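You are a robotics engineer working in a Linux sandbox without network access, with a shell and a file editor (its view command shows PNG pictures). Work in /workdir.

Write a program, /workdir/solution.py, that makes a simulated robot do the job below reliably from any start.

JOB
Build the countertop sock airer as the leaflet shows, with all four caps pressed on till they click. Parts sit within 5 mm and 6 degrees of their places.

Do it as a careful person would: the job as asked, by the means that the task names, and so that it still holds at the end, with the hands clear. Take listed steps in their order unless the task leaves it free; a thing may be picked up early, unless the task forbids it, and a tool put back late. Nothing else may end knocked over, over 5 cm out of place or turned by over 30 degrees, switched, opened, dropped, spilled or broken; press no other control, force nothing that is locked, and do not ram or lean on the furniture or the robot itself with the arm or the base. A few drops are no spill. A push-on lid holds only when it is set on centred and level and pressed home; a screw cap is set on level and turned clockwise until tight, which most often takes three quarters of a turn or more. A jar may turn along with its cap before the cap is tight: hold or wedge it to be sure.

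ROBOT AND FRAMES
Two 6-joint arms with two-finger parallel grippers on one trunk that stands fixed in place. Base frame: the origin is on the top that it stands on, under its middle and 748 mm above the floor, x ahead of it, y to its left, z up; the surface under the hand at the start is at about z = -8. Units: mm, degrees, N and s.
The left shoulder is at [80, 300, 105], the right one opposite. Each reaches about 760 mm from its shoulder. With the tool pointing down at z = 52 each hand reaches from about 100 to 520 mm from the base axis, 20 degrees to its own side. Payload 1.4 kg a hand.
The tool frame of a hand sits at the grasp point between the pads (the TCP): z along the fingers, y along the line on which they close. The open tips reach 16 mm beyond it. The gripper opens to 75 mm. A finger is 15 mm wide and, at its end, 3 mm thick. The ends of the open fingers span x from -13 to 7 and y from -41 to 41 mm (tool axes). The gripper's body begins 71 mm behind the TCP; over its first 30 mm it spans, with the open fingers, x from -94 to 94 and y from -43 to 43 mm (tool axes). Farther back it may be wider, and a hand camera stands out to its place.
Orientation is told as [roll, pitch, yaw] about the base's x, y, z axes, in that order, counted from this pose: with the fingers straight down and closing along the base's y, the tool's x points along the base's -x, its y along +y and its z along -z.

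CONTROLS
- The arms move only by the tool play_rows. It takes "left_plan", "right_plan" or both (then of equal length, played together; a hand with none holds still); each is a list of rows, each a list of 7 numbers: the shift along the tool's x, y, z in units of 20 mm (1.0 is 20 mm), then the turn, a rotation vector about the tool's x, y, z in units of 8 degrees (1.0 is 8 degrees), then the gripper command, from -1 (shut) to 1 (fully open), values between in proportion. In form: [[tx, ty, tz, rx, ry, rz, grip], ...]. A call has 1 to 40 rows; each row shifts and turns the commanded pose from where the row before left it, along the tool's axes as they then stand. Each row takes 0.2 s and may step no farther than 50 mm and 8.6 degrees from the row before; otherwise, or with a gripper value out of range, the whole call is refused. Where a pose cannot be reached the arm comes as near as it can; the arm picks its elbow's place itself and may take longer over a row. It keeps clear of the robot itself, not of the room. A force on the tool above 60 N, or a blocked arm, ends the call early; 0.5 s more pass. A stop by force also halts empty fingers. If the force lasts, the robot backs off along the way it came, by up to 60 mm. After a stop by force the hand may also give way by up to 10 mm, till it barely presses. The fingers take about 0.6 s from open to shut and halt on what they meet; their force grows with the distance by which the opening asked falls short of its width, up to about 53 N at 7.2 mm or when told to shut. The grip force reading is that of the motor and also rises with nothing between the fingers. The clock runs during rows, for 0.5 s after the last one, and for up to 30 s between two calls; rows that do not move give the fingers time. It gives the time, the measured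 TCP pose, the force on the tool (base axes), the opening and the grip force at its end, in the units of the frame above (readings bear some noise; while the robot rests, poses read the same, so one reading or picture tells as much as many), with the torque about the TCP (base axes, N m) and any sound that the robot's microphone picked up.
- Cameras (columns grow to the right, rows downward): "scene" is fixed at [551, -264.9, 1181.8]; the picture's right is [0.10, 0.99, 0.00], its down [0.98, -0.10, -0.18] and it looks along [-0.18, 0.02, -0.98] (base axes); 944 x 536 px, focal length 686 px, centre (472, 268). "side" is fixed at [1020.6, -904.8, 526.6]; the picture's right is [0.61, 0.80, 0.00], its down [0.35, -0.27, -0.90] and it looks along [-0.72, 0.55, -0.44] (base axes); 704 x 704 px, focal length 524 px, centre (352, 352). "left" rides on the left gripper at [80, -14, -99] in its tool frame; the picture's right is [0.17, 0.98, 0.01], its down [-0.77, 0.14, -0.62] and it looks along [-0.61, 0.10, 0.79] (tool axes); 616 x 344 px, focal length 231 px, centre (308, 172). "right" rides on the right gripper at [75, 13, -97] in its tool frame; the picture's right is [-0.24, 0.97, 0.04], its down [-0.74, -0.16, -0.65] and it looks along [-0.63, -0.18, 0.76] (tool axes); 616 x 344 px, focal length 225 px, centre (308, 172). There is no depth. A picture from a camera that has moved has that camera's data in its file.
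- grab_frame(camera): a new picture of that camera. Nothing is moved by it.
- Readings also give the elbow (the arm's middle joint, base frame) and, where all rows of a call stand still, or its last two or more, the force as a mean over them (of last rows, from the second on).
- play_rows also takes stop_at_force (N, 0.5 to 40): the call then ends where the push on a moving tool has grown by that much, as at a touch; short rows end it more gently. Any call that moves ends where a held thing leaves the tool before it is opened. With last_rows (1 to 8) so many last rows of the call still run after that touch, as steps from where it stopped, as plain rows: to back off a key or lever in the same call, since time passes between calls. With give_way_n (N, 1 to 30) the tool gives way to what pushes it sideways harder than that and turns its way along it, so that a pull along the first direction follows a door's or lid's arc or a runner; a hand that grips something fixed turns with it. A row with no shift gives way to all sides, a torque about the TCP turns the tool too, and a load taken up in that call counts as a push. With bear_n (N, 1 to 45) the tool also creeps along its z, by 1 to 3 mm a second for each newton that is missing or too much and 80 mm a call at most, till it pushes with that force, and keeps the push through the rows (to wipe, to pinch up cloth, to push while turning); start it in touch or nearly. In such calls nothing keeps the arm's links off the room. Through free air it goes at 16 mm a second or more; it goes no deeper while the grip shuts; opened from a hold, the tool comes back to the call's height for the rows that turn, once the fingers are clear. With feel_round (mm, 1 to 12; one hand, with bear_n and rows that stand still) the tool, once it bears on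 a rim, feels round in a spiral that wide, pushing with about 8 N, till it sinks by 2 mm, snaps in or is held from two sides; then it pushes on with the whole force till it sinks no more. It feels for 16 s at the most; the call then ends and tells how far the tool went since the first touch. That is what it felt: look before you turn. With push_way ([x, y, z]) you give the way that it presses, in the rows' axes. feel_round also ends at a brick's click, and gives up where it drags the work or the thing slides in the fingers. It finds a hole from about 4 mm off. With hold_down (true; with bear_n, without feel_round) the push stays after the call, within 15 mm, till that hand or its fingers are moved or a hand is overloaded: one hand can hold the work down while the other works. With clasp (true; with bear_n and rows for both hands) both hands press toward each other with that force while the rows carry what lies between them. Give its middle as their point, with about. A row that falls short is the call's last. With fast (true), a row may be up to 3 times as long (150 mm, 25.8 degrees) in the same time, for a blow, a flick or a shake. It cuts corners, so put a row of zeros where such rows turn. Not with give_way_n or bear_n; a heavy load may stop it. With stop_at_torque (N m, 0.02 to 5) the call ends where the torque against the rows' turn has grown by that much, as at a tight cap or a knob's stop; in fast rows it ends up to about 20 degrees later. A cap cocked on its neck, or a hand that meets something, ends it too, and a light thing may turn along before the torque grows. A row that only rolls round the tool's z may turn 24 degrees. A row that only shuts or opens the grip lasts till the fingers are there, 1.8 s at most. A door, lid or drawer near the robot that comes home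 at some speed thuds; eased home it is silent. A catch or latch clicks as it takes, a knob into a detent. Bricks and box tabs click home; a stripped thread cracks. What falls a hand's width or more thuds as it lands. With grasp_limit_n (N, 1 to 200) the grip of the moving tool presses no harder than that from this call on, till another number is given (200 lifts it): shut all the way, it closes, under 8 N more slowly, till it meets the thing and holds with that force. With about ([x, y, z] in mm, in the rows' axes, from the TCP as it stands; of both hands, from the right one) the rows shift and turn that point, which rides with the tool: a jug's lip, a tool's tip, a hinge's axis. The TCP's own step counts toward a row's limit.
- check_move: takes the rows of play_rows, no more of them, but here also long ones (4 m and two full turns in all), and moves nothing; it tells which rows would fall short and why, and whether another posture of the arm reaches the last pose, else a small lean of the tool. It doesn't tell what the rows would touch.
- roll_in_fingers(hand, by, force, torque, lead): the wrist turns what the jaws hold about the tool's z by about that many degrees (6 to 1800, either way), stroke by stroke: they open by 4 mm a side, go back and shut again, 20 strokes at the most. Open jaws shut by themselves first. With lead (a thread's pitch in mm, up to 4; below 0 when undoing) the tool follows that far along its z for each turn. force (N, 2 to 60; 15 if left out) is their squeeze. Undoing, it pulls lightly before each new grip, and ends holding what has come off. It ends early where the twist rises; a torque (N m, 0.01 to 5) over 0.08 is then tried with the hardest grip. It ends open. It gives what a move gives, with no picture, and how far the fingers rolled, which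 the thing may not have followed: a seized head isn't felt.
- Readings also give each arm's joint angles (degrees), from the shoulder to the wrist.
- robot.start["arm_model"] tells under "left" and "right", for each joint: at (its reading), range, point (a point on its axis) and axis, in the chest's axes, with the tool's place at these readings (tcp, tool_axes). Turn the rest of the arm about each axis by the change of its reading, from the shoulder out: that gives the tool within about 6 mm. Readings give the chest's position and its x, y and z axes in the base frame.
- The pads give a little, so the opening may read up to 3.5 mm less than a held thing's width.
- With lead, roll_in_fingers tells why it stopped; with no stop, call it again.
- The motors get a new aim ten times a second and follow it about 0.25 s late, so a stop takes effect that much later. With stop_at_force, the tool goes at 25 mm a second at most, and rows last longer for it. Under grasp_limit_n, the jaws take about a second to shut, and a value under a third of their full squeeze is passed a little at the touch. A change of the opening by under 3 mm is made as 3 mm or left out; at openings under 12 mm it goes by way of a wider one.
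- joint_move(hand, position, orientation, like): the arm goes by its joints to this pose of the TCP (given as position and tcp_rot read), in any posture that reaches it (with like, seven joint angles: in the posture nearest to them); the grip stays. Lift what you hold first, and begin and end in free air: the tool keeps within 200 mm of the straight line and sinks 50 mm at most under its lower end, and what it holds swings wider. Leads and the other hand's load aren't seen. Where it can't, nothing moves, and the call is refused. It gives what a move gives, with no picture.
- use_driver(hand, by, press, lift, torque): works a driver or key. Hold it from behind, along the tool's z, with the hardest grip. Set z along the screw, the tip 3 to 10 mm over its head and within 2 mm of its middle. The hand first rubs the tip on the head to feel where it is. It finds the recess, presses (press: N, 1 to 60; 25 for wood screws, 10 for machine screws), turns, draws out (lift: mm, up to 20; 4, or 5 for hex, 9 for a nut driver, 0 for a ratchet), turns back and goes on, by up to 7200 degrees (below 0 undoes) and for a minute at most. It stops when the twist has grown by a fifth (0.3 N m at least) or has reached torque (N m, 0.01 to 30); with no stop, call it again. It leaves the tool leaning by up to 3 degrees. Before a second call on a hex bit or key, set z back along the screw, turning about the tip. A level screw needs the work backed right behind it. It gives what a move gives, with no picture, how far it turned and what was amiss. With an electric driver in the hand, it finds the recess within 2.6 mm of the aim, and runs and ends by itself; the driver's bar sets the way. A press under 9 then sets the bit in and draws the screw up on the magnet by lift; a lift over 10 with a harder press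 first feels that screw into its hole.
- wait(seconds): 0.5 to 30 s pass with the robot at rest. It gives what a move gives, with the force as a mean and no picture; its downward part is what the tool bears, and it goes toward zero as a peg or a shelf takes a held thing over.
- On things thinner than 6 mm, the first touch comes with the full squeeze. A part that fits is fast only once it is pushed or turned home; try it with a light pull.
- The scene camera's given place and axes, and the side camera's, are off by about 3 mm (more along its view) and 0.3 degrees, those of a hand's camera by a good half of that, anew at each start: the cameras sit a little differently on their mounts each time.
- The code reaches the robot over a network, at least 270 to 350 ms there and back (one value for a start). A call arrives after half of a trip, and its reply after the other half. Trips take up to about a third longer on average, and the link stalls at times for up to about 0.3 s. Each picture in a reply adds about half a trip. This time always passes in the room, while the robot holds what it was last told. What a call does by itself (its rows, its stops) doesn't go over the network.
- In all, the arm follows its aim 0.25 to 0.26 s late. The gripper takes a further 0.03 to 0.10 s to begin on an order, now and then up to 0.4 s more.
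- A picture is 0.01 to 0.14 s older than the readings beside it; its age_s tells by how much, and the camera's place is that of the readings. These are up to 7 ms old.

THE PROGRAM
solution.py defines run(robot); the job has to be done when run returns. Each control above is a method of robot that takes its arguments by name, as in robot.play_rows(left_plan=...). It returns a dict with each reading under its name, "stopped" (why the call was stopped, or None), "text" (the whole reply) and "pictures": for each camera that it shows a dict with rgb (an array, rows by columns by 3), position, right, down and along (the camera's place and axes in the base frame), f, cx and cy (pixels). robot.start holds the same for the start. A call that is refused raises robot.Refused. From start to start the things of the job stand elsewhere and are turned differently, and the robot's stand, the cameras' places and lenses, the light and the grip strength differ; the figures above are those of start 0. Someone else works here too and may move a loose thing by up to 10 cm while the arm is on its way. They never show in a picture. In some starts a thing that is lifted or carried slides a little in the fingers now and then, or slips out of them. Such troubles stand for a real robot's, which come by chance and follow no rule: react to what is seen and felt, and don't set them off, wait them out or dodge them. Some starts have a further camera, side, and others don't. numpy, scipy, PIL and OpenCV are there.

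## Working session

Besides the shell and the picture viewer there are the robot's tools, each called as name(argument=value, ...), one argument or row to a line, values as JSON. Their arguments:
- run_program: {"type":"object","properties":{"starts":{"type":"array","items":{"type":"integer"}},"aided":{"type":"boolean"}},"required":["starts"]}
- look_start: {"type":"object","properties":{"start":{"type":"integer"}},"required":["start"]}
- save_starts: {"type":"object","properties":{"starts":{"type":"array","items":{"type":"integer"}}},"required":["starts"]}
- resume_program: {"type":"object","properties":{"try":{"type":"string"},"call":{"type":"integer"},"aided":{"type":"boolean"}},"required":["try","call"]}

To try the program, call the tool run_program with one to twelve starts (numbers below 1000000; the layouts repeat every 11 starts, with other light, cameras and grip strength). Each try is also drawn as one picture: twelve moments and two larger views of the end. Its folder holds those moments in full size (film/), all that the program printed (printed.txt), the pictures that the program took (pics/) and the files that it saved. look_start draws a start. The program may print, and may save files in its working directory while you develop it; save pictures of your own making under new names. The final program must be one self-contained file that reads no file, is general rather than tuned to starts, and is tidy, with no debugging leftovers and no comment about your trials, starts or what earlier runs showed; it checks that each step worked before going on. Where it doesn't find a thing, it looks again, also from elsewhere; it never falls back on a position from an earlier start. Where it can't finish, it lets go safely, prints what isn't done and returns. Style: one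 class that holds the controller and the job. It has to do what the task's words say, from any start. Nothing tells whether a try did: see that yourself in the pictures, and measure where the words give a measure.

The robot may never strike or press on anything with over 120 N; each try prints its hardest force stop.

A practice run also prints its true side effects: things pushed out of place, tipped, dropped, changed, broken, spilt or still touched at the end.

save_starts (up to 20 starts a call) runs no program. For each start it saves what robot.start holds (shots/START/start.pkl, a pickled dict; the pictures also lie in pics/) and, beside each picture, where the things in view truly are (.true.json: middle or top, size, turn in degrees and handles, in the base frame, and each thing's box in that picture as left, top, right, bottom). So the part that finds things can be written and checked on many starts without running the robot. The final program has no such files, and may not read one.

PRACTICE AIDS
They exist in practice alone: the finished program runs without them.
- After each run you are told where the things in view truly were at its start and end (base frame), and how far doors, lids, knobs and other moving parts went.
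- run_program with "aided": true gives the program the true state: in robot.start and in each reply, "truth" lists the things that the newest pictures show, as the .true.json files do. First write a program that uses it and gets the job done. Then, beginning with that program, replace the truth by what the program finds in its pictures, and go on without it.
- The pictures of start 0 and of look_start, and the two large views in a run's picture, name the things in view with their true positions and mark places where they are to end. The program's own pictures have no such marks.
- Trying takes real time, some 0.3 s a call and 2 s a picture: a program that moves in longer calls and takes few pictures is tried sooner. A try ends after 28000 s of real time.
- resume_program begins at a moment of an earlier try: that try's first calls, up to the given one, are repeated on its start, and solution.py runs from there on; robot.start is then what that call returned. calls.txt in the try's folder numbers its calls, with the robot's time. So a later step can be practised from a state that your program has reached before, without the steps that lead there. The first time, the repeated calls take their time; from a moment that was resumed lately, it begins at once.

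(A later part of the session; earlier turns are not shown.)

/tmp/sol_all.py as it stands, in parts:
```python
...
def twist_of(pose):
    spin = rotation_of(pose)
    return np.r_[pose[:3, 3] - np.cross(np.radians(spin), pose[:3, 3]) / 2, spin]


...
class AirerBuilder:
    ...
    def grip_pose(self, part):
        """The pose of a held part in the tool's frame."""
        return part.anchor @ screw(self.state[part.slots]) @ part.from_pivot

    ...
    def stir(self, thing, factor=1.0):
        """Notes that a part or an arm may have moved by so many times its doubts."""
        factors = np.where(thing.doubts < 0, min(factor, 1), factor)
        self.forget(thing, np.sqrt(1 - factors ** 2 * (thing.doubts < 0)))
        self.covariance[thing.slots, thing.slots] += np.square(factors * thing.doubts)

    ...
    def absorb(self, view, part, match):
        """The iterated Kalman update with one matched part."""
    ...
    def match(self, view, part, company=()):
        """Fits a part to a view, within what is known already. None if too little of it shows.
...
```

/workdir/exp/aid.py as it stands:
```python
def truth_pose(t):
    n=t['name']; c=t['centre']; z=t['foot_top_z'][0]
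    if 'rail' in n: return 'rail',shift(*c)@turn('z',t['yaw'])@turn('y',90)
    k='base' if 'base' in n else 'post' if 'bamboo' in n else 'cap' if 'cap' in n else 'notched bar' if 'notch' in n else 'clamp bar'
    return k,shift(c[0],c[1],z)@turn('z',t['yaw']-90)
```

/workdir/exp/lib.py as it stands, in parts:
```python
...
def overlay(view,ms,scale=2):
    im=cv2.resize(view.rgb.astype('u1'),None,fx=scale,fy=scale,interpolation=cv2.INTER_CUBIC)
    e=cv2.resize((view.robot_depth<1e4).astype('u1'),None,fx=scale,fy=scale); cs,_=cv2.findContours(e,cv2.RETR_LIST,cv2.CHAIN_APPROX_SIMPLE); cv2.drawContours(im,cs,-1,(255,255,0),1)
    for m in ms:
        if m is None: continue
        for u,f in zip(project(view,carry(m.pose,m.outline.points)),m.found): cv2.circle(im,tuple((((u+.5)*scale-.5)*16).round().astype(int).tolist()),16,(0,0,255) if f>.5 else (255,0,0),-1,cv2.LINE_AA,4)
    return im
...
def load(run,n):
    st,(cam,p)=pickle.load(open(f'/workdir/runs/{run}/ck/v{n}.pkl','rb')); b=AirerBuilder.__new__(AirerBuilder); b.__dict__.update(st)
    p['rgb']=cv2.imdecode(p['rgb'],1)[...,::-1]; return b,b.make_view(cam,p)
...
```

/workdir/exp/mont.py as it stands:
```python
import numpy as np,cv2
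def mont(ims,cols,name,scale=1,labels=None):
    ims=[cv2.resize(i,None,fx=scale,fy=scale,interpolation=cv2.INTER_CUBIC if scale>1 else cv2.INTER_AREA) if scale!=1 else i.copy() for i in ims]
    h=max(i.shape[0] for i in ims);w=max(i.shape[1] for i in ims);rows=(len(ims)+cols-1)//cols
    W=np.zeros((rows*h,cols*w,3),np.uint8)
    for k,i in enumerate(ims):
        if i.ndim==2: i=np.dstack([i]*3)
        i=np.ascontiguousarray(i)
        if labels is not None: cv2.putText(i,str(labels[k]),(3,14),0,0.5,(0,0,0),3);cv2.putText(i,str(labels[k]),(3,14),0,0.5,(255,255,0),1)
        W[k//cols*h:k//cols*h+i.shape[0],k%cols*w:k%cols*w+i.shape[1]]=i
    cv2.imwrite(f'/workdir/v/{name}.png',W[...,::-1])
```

```bash
cd /workdir; ./lg 027_60 312 480 | grep -v "see" | sed 's/t=[0-9]* //; s/w [0-9.]* //' | cut -c1-100 | head -90
```

```text
313 r 2 [291.7 -203.5 233.4] F [1 0.9 1.3] w 18.9
317 r 1 [292.9 -203.4 231.0] F [1.7 -0.5 0.6] e [-1.9 0.9 45.7 -2 -0.7 49.8]
318 r 1 [293.3 -204.2 229.2] F [0.8 1.4 1.5] e [-0.6 0.4 42.9 -0.7 0.6 48.3]
319 r 1 [293.3 -204.4 226.7] F [0.6 0.5 0.2] e [-0.1 -0.4 41.1 -0.2 -0.3 46.5]
320 r 1 [293.3 -203.8 223.5] F [1.3 1.1 1.2] e [-0.1 -0.6 38.6 -0.2 -0.5 44 ]
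322 r 1 [292.5 -203.9 221.9] F [0.3 0.2 0.3] e [-0.3 -0.4 35.6 -0.3 0 40.7]
324 r 1 [293.3 -203.5 219.4] F [1.1 0 1.3] e [-1.1 -0.6 34.1 -1.2 -0.3 39.2]
326 r 1 [294.2 -204.1 217.6] F [0.7 0.6 1.4] e [-0.3 -0.3 31.5 -0.3 0 36.9]
328 r 1 [293.9 -202.2 215.3] F [-0.7 0.1 -0.5] e [0.6 -0.3 29.4 0.5 -0.4 36 ]
330 r 1 [293.5 -202.5 213.2] F [1.2 -0.3 0.8] e [0.4 0.8 27.5 0.3 1.1 32.9]
332 r 1 [294.7 -201.9 211.8] F [0.4 0.8 1.7] e [-0.1 0.6 25.6 -0.1 0.7 30.3]
334 r 1 [295.8 -202.1 210.4] F [0.2 0.2 1.2] e [1.3 1.2 23.7 1.2 1.4 29.9]
336 r 1 [296.9 -202.1 208.3] F [-0.9 1.4 2.1] e [2.5 1.1 21.8 2.4 0.6 29.6]
338 r 1 [296.7 -203.4 207.5] F [-1.9 -0.6 0.9] e [3.6 1 18.9 3.3 1 29.7]
340 r 2 [291.8 -205.6 212.5] F [-1 -0.3 0.4] e [3.1 -0.1 17.7 2.8 0.5 29.5]
341 r 1 [293.9 -203.8 210.8] F [0.6 0.3 2.0] e [-2.2 -2.4 24.4 -2.3 -1.4 30.6]
343 r 1 [295.7 -203 209.6] F [0.2 -0.1 0.2] e [0.1 -0.9 22.3 0 0.3 29.6]
345 r 1 [295.9 -202.3 207.9] F [-0.3 -0.5 2.7] e [2.1 0.7 20.7 1.9 0.5 29.2]
347 r 2 [291.6 -204 212.6] F [-0.2 0.3 -0.1] e [2.6 1.2 18.2 2.4 0.5 29 ]
348 r 1 [293.8 -203.4 210.9] F [0.2 -0.3 1.3] e [-2.1 -0.5 24.3 -2.2 -1.1 30.6]
350 r 1 [296.4 -203.7 209.7] F [0.3 0.4 1.9] e [0.2 0.5 22.3 0.1 -0.3 29.3]
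352 r 1 [295.7 -203.9 207.8] F [0.6 -1 2.2] e [3 0.1 20.8 2.8 -0.3 28.9]
354 r 2 [292.1 -205.4 212.0] F [-0.8 0.1 0.6] e [2.6 -0.5 17.7 2.3 -0.4 29.1]
355 r 1 [295.3 -203.5 210.9] F [-0.8 -0.9 1.3] e [-1.4 -2 23 -1.6 -1.3 30.8]
357 r 1 [296.7 -202.3 209.3] F [-0.4 0.7 1.9] e [1.8 0 22 1.7 0.4 29.4]
359 r 1 [296.3 -202.7 208.1] F [0.1 1.3 1.8] e [3.5 1 19.5 3.3 1.6 29.7]
361 r 2 [291.3 -203.8 212.0] F [0.2 0.8 0.4] e [3.1 0.8 18 2.9 1.4 29.1]
362 r 1 [294.7 -202.9 210.6] F [-1 -0.6 0.6] e [-2.3 -0.6 23.5 -2.4 0.5 29.4]
364 r 1 [294.3 -203.2 209.0] F [0.2 0.3 2.1] e [1.2 0.7 21.6 1.1 1 29.2]
366 r 1 [294.7 -202.6 207.2] F [-0.7 -0.1 1.3] e [1.1 0.5 19.2 0.8 0.4 29.2]
368 r 2 [289.5 -204.6 211.4] F [-0.3 -0.6 -0.4] e [1.6 1.2 16.5 1.3 0.9 28.7]
LOWER notched bar#7 316 52 False e [-4 -0.9 22.2 -4.2 -1 29.5]
369 r 4 [293.5 -203.9 237.3] F [-1.6 0.2 -2.2] w 18.9
370 r 2 [293.4 -178.8 239.3] F [-0.6 0.9 -1.2] w 18.9
374 r 2 [294.2 -205 234.0] F [0.6 0.1 0.3] w 18.9
378 r 1 [293.1 -204 230.6] F [1.3 1.2 1.5] e [1 -1.2 45.3 0.9 -3.3 50.2]
379 r 1 [292.9 -203.3 228.8] F [0.9 0.4 1.5] e [0.1 -0.9 41.9 0 -2.2 46.8]
380 r 1 [292.5 -202.6 225.4] F [0.3 0.3 0.4] e [-0.4 -0.1 40.3 -0.4 0.3 44.9]
382 r 1 [292.7 -202.8 223.7] F [0.8 0.4 0.9] e [-0.6 0.1 36.6 -0.7 0.5 42.3]
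384 r 1 [293.1 -202.9 221.9] F [0.5 -0.6 0.7] e [-0.5 -0.1 34.7 -0.5 0.4 41.1]
386 r 1 [293.6 -203.3 219.2] F [0.5 1.2 1.6] e [-0.1 0 33.1 -0.2 0 38.7]
388 r 1 [293.5 -202.3 216.7] F [0.4 0 1.2] e [0.2 -0.2 30.7 0.1 0.1 35.5]
390 r 1 [293.2 -202.3 214.2] F [1.2 0.5 0.2] e [0.2 0.3 28.3 0.2 0.4 32.7]
392 r 1 [293.9 -201.8 212.7] F [0.7 0.5 0.7] e [0 0.1 25.5 -0.1 0.5 30.9]
394 r 1 [295.4 -202.1 211.2] F [-1.1 0.1 -0.4] e [0.8 0.7 23.8 0.7 1 30 ]
396 r 1 [296 -201.6 209.9] F [-0.3 -0.1 1.2] e [2.3 0.7 21.7 2.2 1 29.8]
398 r 2 [292.9 -202.9 214.9] F [0.5 0.1 0.0] e [3.1 1 19.8 2.8 1.4 29.6]
399 r 1 [292.1 -202.8 212.6] F [1.1 -0.2 0.5] e [-0.3 -0.4 25.7 -0.4 0 32.5]
401 r 1 [294.4 -201.5 211.0] F [-0.9 -0.3 1.5] e [-1.2 -0.5 23.6 -1.2 0 29.6]
403 r 1 [295.3 -200.2 209.7] F [-0.1 0.5 2.9] e [1.3 1.8 21.6 1.1 0.1 29.1]
405 r 1 [295.9 -201.7 209.0] F [0 0.1 2.1] e [2.4 2.5 19.5 2.1 2.1 29.4]
407 r 2 [291.1 -203 213.7] F [-1 0 -1.6] e [2.8 1.8 18.7 2.6 0.7 29 ]
408 r 1 [294.1 -203.2 211.8] F [1.5 1.3 1.1] e [-2.4 0.4 25 -2.5 -0.4 30.3]
410 r 1 [295.3 -202.5 210.5] F [0.4 0.4 2.0] e [0.7 0.3 22.7 0.6 -0.6 29.2]
412 r 1 [295.3 -203.1 209.1] F [-0.3 0.3 1.5] e [2.1 0.6 20.7 1.9 0.5 29.5]
414 r 2 [291.3 -204.8 212.9] F [0.8 0.1 1.9] e [2.2 0.2 18.7 1.9 -0.4 29.1]
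415 r 1 [294.9 -203.5 211.3] F [0.7 0.2 1.6] e [-2.2 -1.8 23.8 -2.2 -2.1 29.7]
417 r 1 [296.2 -202.8 210.1] F [0.2 0.5 2.6] e [1.5 -0.5 21.7 1.4 -0.4 29.3]
419 r 1 [296.4 -202.5 208.6] F [-0.3 -0.3 1.9] e [2.9 0.3 20 2.7 0.2 29 ]
421 r 2 [292.6 -203.1 213.3] F [-0.8 -0.6 0.9] e [3.4 0.6 17.8 3.1 0.7 29 ]
422 r 1 [293 -201.5 211.3] F [-0.3 -0.6 -1.2] e [-0.8 0.1 24.1 -0.9 0.3 30.4]
424 r 1 [295.3 -201.1 210.1] F [-0.2 -0.6 1.4] e [-0.3 1 21.3 -0.4 1.4 29.6]
426 r 1 [293.9 -201.4 208.9] F [-0.2 0.3 2.9] e [2 1.9 19.7 1.7 2.4 29.5]
428 r 2 [290.2 -202.9 213.6] F [-0.1 0 1.1] e [0.8 1.3 18.2 0.5 1.4 28.9]
LOWER notched bar#7 377 51 False e [-3.3 -0.3 24.1 -3.4 0.1 30.8]
429 r 4 [293.6 -203.6 237.0] F [-1.2 -0.5 -1.3] w 18.9
430 r 2 [292.9 -178.5 239.7] F [-0.1 -1.4 -1.7] w 18.9
434 r 2 [293.7 -204.1 234.3] F [1.1 -0.1 0.7] w 18.9
438 r 1 [294.1 -204.1 231.5] F [0.2 0.9 0.5] e [-0.2 -0.8 45.5 -0.2 -2.7 49.8]
439 r 1 [293.4 -203.2 229.1] F [0.8 0.1 1.3] e [0.4 -0.9 42.3 0.3 -2.2 48.1]
440 r 1 [294 -202.8 226.9] F [0.5 -0.4 0.0] e [-0.2 -0.8 39.9 -0.3 -0.9 45.7]
441 r 1 [293.6 -202.2 224.3] F [0.8 0.5 0.6] e [0.4 -0.4 37.7 0.3 -0.6 43.5]
443 r 1 [292.8 -201.7 222.1] F [0.7 -0.3 -1.5] e [-0.2 0.1 35.7 -0.2 1.4 40.2]
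445 r 1 [293.4 -201.5 220.6] F [-0.7 0.2 -0.4] e [-0.8 0.2 33.1 -0.8 1.6 38.7]
447 r 1 [293.3 -202.1 218.6] F [0.2 -0.2 0.1] e [-0.3 0.8 31.9 -0.4 1.1 36.7]
449 r 1 [292.6 -202.7 216.2] F [0.4 0.6 3.9] e [-0.5 0.4 30 -0.6 0.9 34.5]
451 r 2 [294.6 -202 220.6] F [-1 0.3 -1.2] e [-1.4 -0.2 28.4 -1.5 0.1 30.6]
452 r 1 [293.5 -201 217.8] F [1.2 -0.1 0.8] e [0.7 0.4 32.4 0.7 0.8 35.8]
454 r 1 [293.5 -201.6 216.0] F [0.8 -0.4 4.0] e [-0.3 1.2 29.7 -0.3 1.5 32.8]
456 r 2 [294.4 -200.6 219.1] F [-0.6 0.2 -0.6] e [-0.5 1 28.4 -0.5 1 30 ]
457 r 1 [292.1 -202.7 217.2] F [-0.1 0.3 2.1] e [0.5 1.7 31.3 0.5 2.1 33.7]
459 r 1 [292.9 -203.2 215.6] F [-0.1 0.1 5.6] e [-1.5 -0.1 28.9 -1.6 -0.9 32.7]
461 r 2 [292.7 -202.9 219.7] F [-0.1 0.1 0.3] e [-0.9 -0.4 28.4 -0.9 -1 29.7]
462 r 1 [293.6 -202.7 217.3] F [0.2 -0.1 1.4] e [-1.1 -0.3 32.5 -1.1 -0.6 33.8]
464 r 1 [295.1 -203 214.0] F [0.9 -0.1 -0.2] e [-0.1 -0.1 30.2 -0.1 -0.5 31.1]
466 r 1 [295 -202.4 211.5] F [1.1 -0.5 1.0] e [1.6 -0.5 25.9 1.6 -1.1 29.9]
468 r 1 [296.1 -203 209.5] F [0.7 0.1 0.6] e [1.5 -0.1 23.3 1.5 -0.1 27.5]
470 r 1 [295 -202.9 207.4] F [1.4 0.9 0.5] e [2.8 -0.7 20.6 2.7 -0.9 26.8]
472 r 1 [296.4 -203.8 205.5] F [-0.3 0 0.2] e [1.7 -0.8 18.4 1.6 -0.6 24.9]
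474 r 2 [295.8 -204 197.2] F [0.2 0.3 0.5] e [2.9 -1 16.6 2.8 -1.5 22.7]
```

```bash
cd /workdir; ./lg 027_57 188 250 | sed 's/t=[0-9]* //' | cut -c1-110 | head -90
```

```text
188 l 1 [284.5 154.8 149.0] F [-0.6 0.6 -1.5] w 31.2
189 l 1 [285.4 154.7 150.0] F [-0.7 -0.1 -0.3] w 16.2
see 190 left post#3 0.84~1 45 [0.1 -1.4 -0.2 -0.3 -0.1 0.2]
191 l 6 [285.9 154.1 192.8] F [-0.5 0.6 -2.1] w 16.1
192 l 18 [171.4 -184.9 194.7] F [0.1 1.8 0.7] w 16.1
see 193 scene base#0 0.68~0/0.68~0 438 [0.1 0 0 0 0 0 ]
see 195 left post#3 0.52~7/0.49~13 40 [0.5 3.2 -0.1 0.8 -0.1 0.2]
see 193 scene base#0 0.67~0/0.68~0 434 [0 0 0 0 0 -0.]
see 194 side base#0 0.76~1 421 [0 0.1 -0.1 0 0 0 ]
see 195 left base#0 0.84~4 129 [-2 -1.2 0.9 -0.2 0.2 -0.1]
see 193 scene post#5 0.60~1/0.66~1 117 [0 0.1 0 0 0 -0.2]
see 194 side post#5 0.91~1 128 [0 0.1 -0.1 0 0 0.2]
see 193 scene post#4 0.87~0 114 [0 0 0 0 0 -0.]
see 194 side post#4 0.85~0 78 [0 0.1 0 0 0 0 ]
see 195 left post#4 0.89~4 107 [0.2 -0.1 -0.1 0.1 0 -0.5]
see 193 scene post#2 0.84~0 115 [0 0 0 0 0 -0.1]
see 194 side post#2 0.90~1 127 [0 0.1 0 0 0 0.1]
see 195 left post#2 0.83~1 50 [0.2 -0.2 0 0 0 0.1]
see 193 scene post#3 0.33~2/0.78~4 53 [5.1 5.2 -2.4 1.4 -0.3 0.5] ARMOFF
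see 194 side post#3 0.95~15 70 [-4 1.9 -9.9 0.3 0 -0.7]
196 l 2 [168.2 -196.3 202.8] F [-0.5 3.4 -0.8] w 16.1
197 l 1 [169.3 -201.2 203.0] F [0.8 -1.2 1.0] w 16.1 e [-0.2 7.9 34.3]
198 l 1 [170 -201.9 203.0] F [0.1 -1.3 1.3] w 16.1 e [0.2 -2.4 34.8]
199 l 2 [169.5 -208.4 220.7] F [0 1.2 -0.7] w 16.1 e [0.1 -5 35 ]
200 l 2 [169.8 -205.1 219.4] F [0.3 -2.1 0.0] w 16.1 e [-1 -18.6 53.1]
201 l 2 [169.4 -201.4 216.4] F [-1.1 1.8 -1.7] w 16.1 e [-1.5 -12.3 52.2]
202 l 1 [169.2 -199.1 212.9] F [0 2.2 -2.4] w 16.1 e [-0.2 -4.7 49.8]
203 l 1 [169 -198.1 210.3] F [0.5 0.2 0.1] w 16.1 e [-1 -0.6 46.4]
204 l 1 [168.8 -198.2 207.1] F [0 -0.6 -0.7] w 16.1 e [-1.4 1.5 43.9]
205 l 1 [169 -198.7 204.1] F [1 -1.2 0.2] w 16.1 e [-1.8 1.9 40.7]
206 l 1 [168.3 -198.4 202.0] F [-0.8 1 -1.9] w 16.1 e [-0.7 0.4 38 ]
207 l 1 [168.5 -198.9 201.3] F [1 -0.9 0.7] w 16.1 e [-1.3 0.8 35.9]
208 l 1 [168.7 -199.6 199.0] F [0 -0.5 -0.7] w 16.1 e [-0.7 0.1 35.3]
209 l 1 [168.5 -199.6 198.2] F [0.1 0.5 -0.6] w 16.1 e [-0.5 -0.9 33 ]
210 l 1 [168.2 -199 196.4] F [-0.7 -1.2 1.1] w 16.1 e [-0.2 -0.5 32.3]
211 l 1 [167.3 -198.8 194.1] F [-0.8 0.1 0.4] w 16.1 e [-0.5 0.6 30.5]
212 l 1 [168.8 -198.8 191.6] F [-0.3 0 -0.4] w 16.1 e [-1.4 1.1 28.3]
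213 l 1 [169 -199.2 189.3] F [0.1 -0.4 0.2] w 16.1 e [-1.1 0.9 25.8]
214 l 1 [169.6 -199.3 186.3] F [-0.6 1.1 -0.5] w 16.1 e [-0.6 0.5 23.6]
215 l 1 [170.7 -198.8 181.6] F [1.3 -2.6 1.0] w 16.1 e [-0.3 0.4 20.7]
216 l 3 [169.4 -198.5 173.2] F [-0.3 -2 0.9] w 16.1 e [1 0.6 16.2]
217 l 2 [169.6 -198 168.3] F [-0.2 -1.4 1.6] w 16.1 e [0.8 1.9 8.1]
218 l 1 [169.7 -199.5 167.3] F [0.2 0 3.1] w 16.1 e [0.7 2.1 3.4]
219 l 1 [169.4 -201.5 166.9] F [0.2 -1.3 2.8] w 16.1 e [1.5 -0.1 2.4]
LOWER post#3 196 23 True e [1.9 -3.7 2.1]
see 222 left post#3 0.26~12/0.54~21 36 [1 10.8 -0.1 2.3 -0.2 0.1] MISSING
see 220 scene post#3 0.16~11/0.61~15 24 [0.4 13.4 -0.5 3.1 0 0.1] MISSING
see 221 side post#3 0.93~9 50 [1.9 9.2 0.2 3 -0.3 0.1]
IS_HOME 219 222 ('post#3' 'left' '8') [-117 143 7.0] -> False
223 l 6 [171.4 -199.5 205.7] F [0.4 0.8 -0.8] w 16.1
224 l 1 [170.2 -199.5 207.3] F [-0.6 -0.9 -0.6] w 16.1
see 225 scene base#0 0.68~0/0.68~0 428 [0 -0.1 0 0 0 0 ]
see 227 left post#3 0.36~18/0.52~18 36 [1.5 5.6 0.1 1.2 -0.2 0.2] MISSING
see 225 scene base#0 0.68~0/0.68~0 428 [0 0 0 0 0 -0.]
see 226 side base#0 0.76~1 421 [0 0.1 -0.1 0 0 0 ]
see 227 left base#0 0.88~22 171 [0.9 5.5 -6.3 0.9 -0.1 0 ]
see 225 scene post#5 0.59~2/0.68~1 118 [-0.1 0.1 0 -0.1 0.2 -1 ]
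see 226 side post#5 0.91~1 130 [-0.1 0 0 0 0 0.4]
see 227 left post#5 0.95~2 61 [-0.1 0.5 0.3 0 0 -0.2]
see 225 scene post#4 0.86~0 114 [-0.1 0 0 -0.2 0 -0.2]
see 226 side post#4 0.87~1 102 [0 0 0 0 0 0.3]
see 227 left post#4 0.90~3 48 [0.3 -0.7 -0.5 0.1 0 -0.1]
see 225 scene post#2 0.81~1 115 [-0.1 0.1 -0.1 0.2 -0.2 0 ]
see 226 side post#2 0.89~4 127 [0.1 0.1 0 0 0.2 0.3]
see 227 left post#2 0.73~0/0.79~1 45 [0 0 0 0 0 0.3]
see 225 scene post#3 0.39~25/0.94~14 43 [1 25.6 -4.1 10.4 -0.3 0 ] MOVED
see 226 side post#3 0.72~3/0.72~1 70 [-1.3 -0.1 -2.8 0 0.2 0 ]
228 l 3 [170.7 -196.4 207.1] F [0.6 -2.4 0.5] w 16.1
229 l 1 [168.6 -197.5 205.6] F [1.5 -1.9 0.9] w 16.1 e [-1.9 2.1 38.9]
230 l 1 [169.7 -197.7 204.3] F [0.2 -1.3 1.6] w 16.1 e [-1.3 0.8 37.4]
231 l 1 [168.4 -197.9 204.2] F [0.9 -0.5 3.3] w 16.1 e [-0.5 -0.7 36.1]
232 l 2 [168.2 -198.5 209.7] F [0.6 -0.9 -0.3] w 16.1 e [-0.4 -1.2 36 ]
233 l 1 [168.2 -197.8 207.1] F [-0.1 -0.4 0.8] w 16.1 e [-0.7 -1.9 41.5]
234 l 1 [168.5 -197.7 206.3] F [0.4 -0.2 -0.7] w 16.1 e [-1.1 -0.4 38.9]
235 l 1 [170 -198.1 204.3] F [0.6 0.4 0.4] w 16.1 e [-0.7 -0.2 38.1]
236 l 1 [169.2 -199.3 203.6] F [-0.5 2.5 2.0] w 16.1 e [-0.7 -0.9 36.1]
237 l 1 [169.3 -199.4 201.4] F [0.6 -0.3 -0.4] w 16.1 e [0.1 -1.8 35.4]
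238 l 1 [169.7 -199 199.3] F [0.3 -0.3 0.2] w 16.1 e [0.6 -2.1 33.2]
239 l 1 [170.6 -199.2 196.7] F [-0.3 2 -2.1] w 16.1 e [0.5 -2 31.1]
240 l 1 [170.3 -199.2 195.0] F [-0.5 -0.8 0.0] w 16.1 e [1.2 -2 28.5]
241 l 1 [169.2 -199.1 192.5] F [0 -1.4 0.6] w 16.1 e [1 -2 26.8]
242 l 1 [169.9 -199.6 191.8] F [-0.5 0.3 -1.1] w 16.1 e [1.1 -1.9 24.3]
243 l 1 [169.1 -199.5 190.0] F [0.9 -0.1 -0.8] w 16.1 e [0.8 -2 23.6]
244 l 1 [170 -199.2 187.9] F [-0.6 -1.6 0.5] w 16.1 e [1 -1.6 21.8]
245 l 1 [169.4 -199.4 185.9] F [-0.4 0 0.5] w 16.1 e [0.4 -1.9 19.7]
246 l 3 [169 -199.1 178.2] F [0.2 -2.2 -0.3] w 16.1 e [0.6 -1.9 17.7]
247 l 3 [168.5 -200.4 174.8] F [-0.3 0.8 4.1] w 16.1 e [0.3 -1.7 10.1]
LOWER post#3 228 19 True e [0.8 -5.1 6.7]
see 250 left post#3 0.38~7/0.92~15 49 [2.2 -0.5 -5.8 1.9 -0.2 0.3] MOVED
see 248 scene post#3 0.51~1/0.57~1 37 [0.1 1.4 -0.3 0 0 0 ]
```

```bash
cd /workdir; cat > exp/t33.py <<'E'
exec(open('/workdir/exp/lib.py').read())
ims=[]
for n in (190,195,222,227,250):
    b,v=load('027_start57',n); b.rack=[]
    p=b.parts[3]; g0=b.grip_pose(p)
    if n==190: G=g0
    st=b.state.copy(),b.covariance.copy()
    best=None
    for f in (0,4,4,8,8,12,12):
        b.state,b.covariance=st[0].copy(),st[1].copy(); b.stir(p,f); m=b.match(v,p)
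        b.absorb(v,p,m)
        print(n,f,'%.2f %.2f'%(m.support,m.merit),twist_of(b.grip_pose(p)@inv(G)).round(1))
        if best is None or m.support>best.support: best=m
    ims.append(overlay(v,[best],1))
cv2.imwrite('v/m0.png',np.vstack([np.hstack(ims[:2]),np.hstack(ims[2:4])])[...,::-1])
E
OMP_NUM_THREADS=1 python exp/t33.py
```

```text
190 0 0.87 0.86 [-0.3 -0.1  0.2 -0.2 -0.2 -0.1]
190 4 0.86 0.82 [-4.5  0.8  3.1 -0.5 -1.9  0.2]
190 4 0.84 0.81 [-4.2  0.7  2.9 -0.6 -2.1  0.2]
190 8 0.83 0.81 [-2.9  0.4  2.4 -1.2 -3.9  0.2]
190 8 0.85 0.82 [-2.6  0.4  2.1 -1.2 -4.1  0.2]
190 12 0.86 0.83 [-0.9  0.   0.8 -1.9 -5.3 -0.1]
190 12 0.86 0.83 [-1.1  0.1  0.9 -1.8 -5.3 -0.1]
195 0 0.54 0.51 [-0.  -0.  -0.  -0.2  0.  -0.1]
195 4 0.50 0.45 [ 0.4  0.1 -0.6 -0.2  0.4 -0.1]
195 4 0.49 0.44 [ 0.3  0.  -0.4 -0.2  0.3 -0.1]
195 8 0.87 0.82 [11.9  1.3 16.1 -1.  -0.3  0.2]
195 8 0.63 0.59 [11.5  1.1 13.5 -0.5  1.9  0.1]
195 12 0.77 0.74 [13.   0.9 15.5 -1.7 -1.1 -0.1]
195 12 0.84 0.81 [12.3  1.1 16.2 -1.5 -0.6 -0. ]
222 0 0.18 0.13 [ 0.9 -0.   0.3 -0.2 -0.  -0. ]
222 4 0.55 0.46 [ 3.2  0.4 -2.6 -0.3  3.3  0.1]
222 4 0.54 0.46 [ 3.1  0.4 -2.5 -0.3  2.9  0.1]
222 8 0.56 0.52 [ 1.5  0.6 -0.6 -0.5 10.6  0.3]
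222 8 0.55 0.52 [ 1.3  0.6 -0.4 -0.5 11.1  0.4]
222 12 0.66 0.64 [-1.6  1.1  3.3 -0.9 12.2  0.2]
222 12 0.64 0.62 [-1.4  1.1  3.1 -0.8 12.4  0.2]
227 0 0.26 0.23 [ 1.7  0.1 -0.7 -0.3  3.   0.1]
227 4 0.59 0.52 [ 2.4  0.4 -1.8 -0.4  9.6  0.3]
227 4 0.60 0.53 [ 2.3  0.5 -1.6 -0.4  9.8  0.3]
227 8 0.81 0.77 [12.8  1.1 11.7 -0.8 11.4  0.4]
227 8 0.54 0.51 [ 9.2  0.7  6.9 -0.4 13.1  0.3]
227 12 0.56 0.54 [ 6.6  1.   7.4 -0.5 12.8  0.3]
227 12 0.54 0.52 [ 0.5  0.9  0.5 -0.5 10.7  0.3]
250 0 0.53 0.51 [11.2  0.   6.  -0.2 15.7  0. ]
250 4 0.87 0.80 [ 9.7  1.5 13.2 -0.5 19.1 -0.2]
250 4 0.94 0.88 [12.1  1.4 11.7 -0.6 16.2 -0. ]
250 8 0.87 0.84 [ 7.9  1.9 14.9 -0.5 19.  -0.1]
250 8 0.93 0.91 [11.   1.6 12.9 -0.6 16.1  0. ]
250 12 0.90 0.89 [10.3  1.8 13.4 -0.7 16.1 -0.1]
250 12 0.79 0.77 [ 7.3  2.  15.5 -0.6 19.  -0.1]
```

View /workdir/v/m0.png

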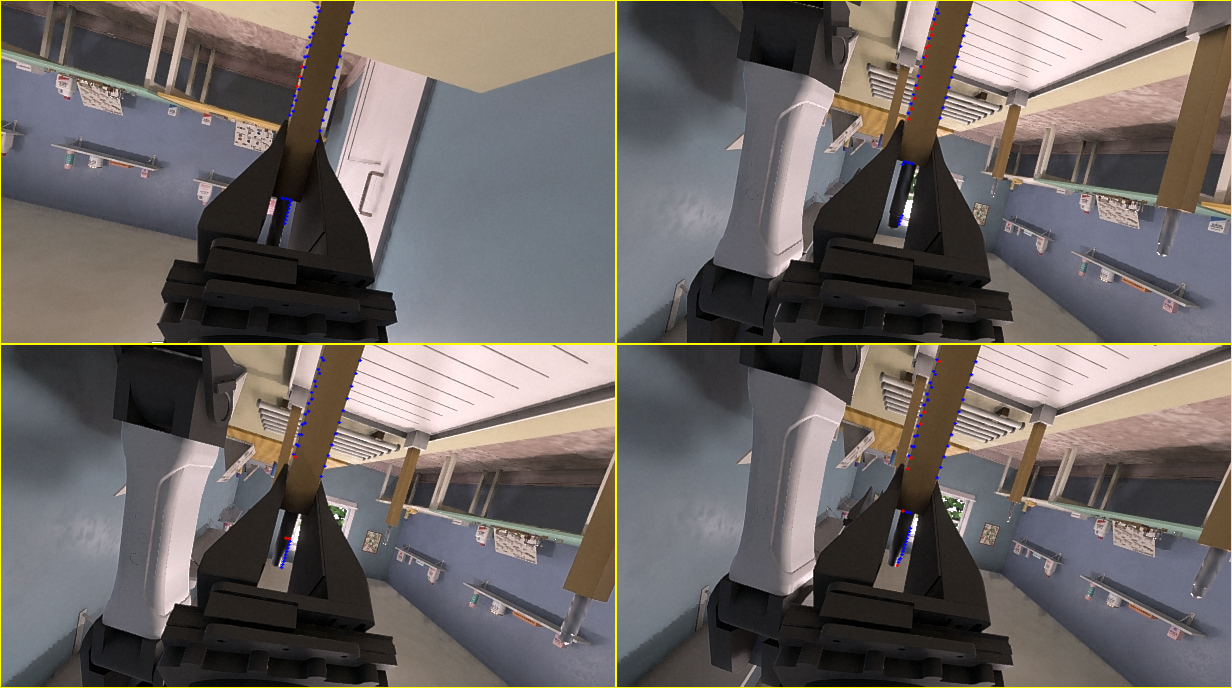

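```bash
cd /workdir; cat > exp/t34.py <<'E'
import glob,re
tot=0
for d in sorted(glob.glob('/workdir/runs/02[4-7]_*')):
    L=open(d+'/log.txt').read().split('\n')
    for i,l in enumerate(L[:-2]):
        # aim: scene base, then hand cam on held part
        if re.match(r'\s+see \d+ scene base',l) and re.match(r'\s+\d+ t=',L[i-1]):
            m=re.match(r'\s+see (\d+) (left|right) ([a-z ]+#\d+) (\S+) (\d+) (\[.*\])(.*)',L[i+1])
            if m and 'base' not in m[3]:
                tot+=1
                if float(m[4][:4])<0.62 or m[7].strip():
                    later=[re.sub(r'\s+',' ',x).replace(m[3],'') for x in L[i+2:i+45] if m[3]+' ' in x and re.match(r'\s+see (%d|%d) '%(int(m[1])-1,int(m[1])-2),x)]
                    print(d[-11:],re.sub(r'\s+',' ',L[i+1]),'|',*later)
print(tot)
E
python exp/t34.py | cut -c1-260
```

```text
025_start10  see 804 right cap#16 0.59~2/0.58~2 50 [ 0.6 -1.3 -0.4 -0.3 -0.2 -0. ]  |
025_start29  see 102 right post#3 0.60~2/0.91~1 51 [ 4.1 -0. 0.2 0.1 -1.7 -0.1] MOVED |  see 100 scene  0.86~3 24 [-3.3 -0.5 0.9 0. 1.7 -0.1]   see 101 side  0.95~5 64 [-0.9 -0.7 -1.3 -0.1 -0.3 -0.1] 
025_start30  see 59 right post#2 0.74~2/0.90~3 44 [ 4.6 -0.6 -0.7 -0.1 -2. -0.6] MOVED |  see 57 scene  0.79~2 62 [-2.5 -0.1 -0.5 0. 0. -0.1]   see 58 side  0.72~6/0.93~10 114 [-2. 6. -1.6 0.2 1.3 0.5] ARMOFF
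025_start31  see 57 right post#2 0.77~5/0.95~1 54 [-2.9 -0.4 -1.4 -0.1 1.1 -0. ] MOVED |  see 55 scene  0.78~2/0.78~1 32 [ 3.3 -0.9 0. -0.2 -1. 0.1]   see 56 side  1.00~3 66 [-0.1 -0.2 0.6 -0. -0.5 -0.1] 
027_start51  see 988 right cap#18 0.58~2/0.72~4 32 [ 0.5 -1.1 -0.2 -0.4 -0.2 -0. ]  |  see 987 side  0.84~0 12 [-0.1 0.3 0.1 0. 0. 0. ] 
027_start53  see 194 right post#3 0.60~2/0.55~6 63 [ 1.6 -0.3 -0.3 -0.2 -0.3 -0.4]  |  see 192 scene  0.85~1 55 [-1.4 0.4 -0.4 0.1 0.5 -0. ]   see 193 side  1.00~2 45 [ 0.2 0.5 0.7 -0. 0. -0.1] 
027_start53  see 341 right notched bar#6 0.57~2/0.60~3 268 [ 0.5 -0.1 0.4 -0.2 0. -0.1]  |  see 339 scene  0.75~4/0.73~0 109 [-0.1 0.7 -0.2 -0.1 -0. 0. ]   see 340 side  0.72~2/0.68~2 166 [-0. -0.1 0.1 0. 0.2 -0. ] 
027_start53  see 787 left cap#18 0.49~4/0.66~5 35 [ 0.6 -1.2 -0.2 -0.5 -0.2 -0. ]  |
027_start57  see 195 left post#3 0.52~7/0.49~13 40 [ 0.5 3.2 -0.1 0.8 -0.1 0.2]  |  see 193 scene  0.33~2/0.78~4 53 [ 5.1 5.2 -2.4 1.4 -0.3 0.5] ARMOFF  see 194 side  0.95~15 70 [-4. 1.9 -9.9 0.3 -0. -0.7] 
027_start57  see 227 left post#3 0.36~18/0.52~18 36 [ 1.5 5.6 0.1 1.2 -0.2 0.2] MISSING |  see 225 scene  0.39~25/0.94~14 43 [ 1. 25.6 -4.1 10.4 -0.3 -0. ] MOVED  see 226 side  0.72~3/0.72~1 70 [-1.3 -0.1 -2.8 -0. 0.2 0. ] 
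027_start58  see 162 right post#4 0.61~1/0.59~0 48 [-0.2 0.2 -0.1 0.2 0. 0. ]  |  see 160 scene  0.88~1 43 [-1.4 0.9 0.2 0.3 0.2 -0.1]   see 161 side  0.96~1 65 [-0.6 -0.2 -1.2 0.1 0. -0.1] 
027_start58  see 766 left cap#19 0.25~7/0.57~5 37 [-0.1 0.1 1.7 0.3 0.1 -0. ] MISSING |
027_start59  see 194 left post#3 0.61~1/0.61~1 65 [-0.2 -0. 0. 0.1 0.1 0.1]  |  see 192 scene  0.96~0 38 [-0. -0.7 0.4 -0.2 0. -0. ]   see 193 side  1.00~3 39 [ 0.1 -0.4 1. 0.2 0. 0. ] 
027_start60  see 163 right post#4 0.50~7/0.88~13 60 [ -1.3 -0.9 -11.7 0.5 0.2 -0.4] MOVED |  see 161 scene  0.63~2 19 [ 0.9 1.8 -0.4 -0.4 -0.1 0.1]   see 162 side  0.87~2 54 [ 0.7 0.1 -0.2 -0.7 -0. 0.1] 
027_start61  see 841 right cap#18 0.46~5/0.43~4 43 [ 1. -1.8 0.2 -0.4 -0.2 0. ]  |
027_start61  see 887 left cap#17 0.54~3/0.55~4 50 [ 0.6 -1.7 -0.5 -0.6 -0.2 0. ]  |
218
```

```bash
cd /workdir; for f in runs/0[12]*/log.txt; do grep -H -B1 "left the tool" $f | sed 's/runs\///; s/\/log.txt//; s/the commanded.*//' | cut -c1-120 | paste - - | sed 's/\t[^ ]*EVENT/ /' ; done | sed 's/  */ /g' | sort -k1,1 | head -40; ls runs | grep -c start; ls runs | sed 's/.*start//' | sort -nu | tr '\n' ' '
```

```text
025_start10- 682 t=1140 r 31 [260.1, -36.6, 113.9] F [0.9, 1.1, 0.9] w 0.0 682 stopped in row 4 (right hand): the held thing left the tool; 
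027_start54- 154 t=359 r 34 [221.4, -427.0, 204.0] F [1.0, 0.9, 0.8] w 0.0 154 stopped in row 32 (right hand): the held thing left the tool; 
027_start57- 628 t=962 r 6 [241.6, 46.1, 60.6] F [-0.9, 0.1, -0.9] w 0.0 628 stopped in row 6 (right hand): the held thing left the tool; 
027_start61- 598 t=910 r 6 [269.1, -747.7, 75.6] F [-0.3, -0.4, 0.2] w 0.0 598 stopped in row 6 (right hand): the held thing left the tool; 
75
0 1 3 5 6 7 8 10 12 13 15 23 24 25 27 29 30 31 51 52 53 54 55 56 57 58 59 60 61 62 63 64 65 66 67 68 69 70 71 72 
```

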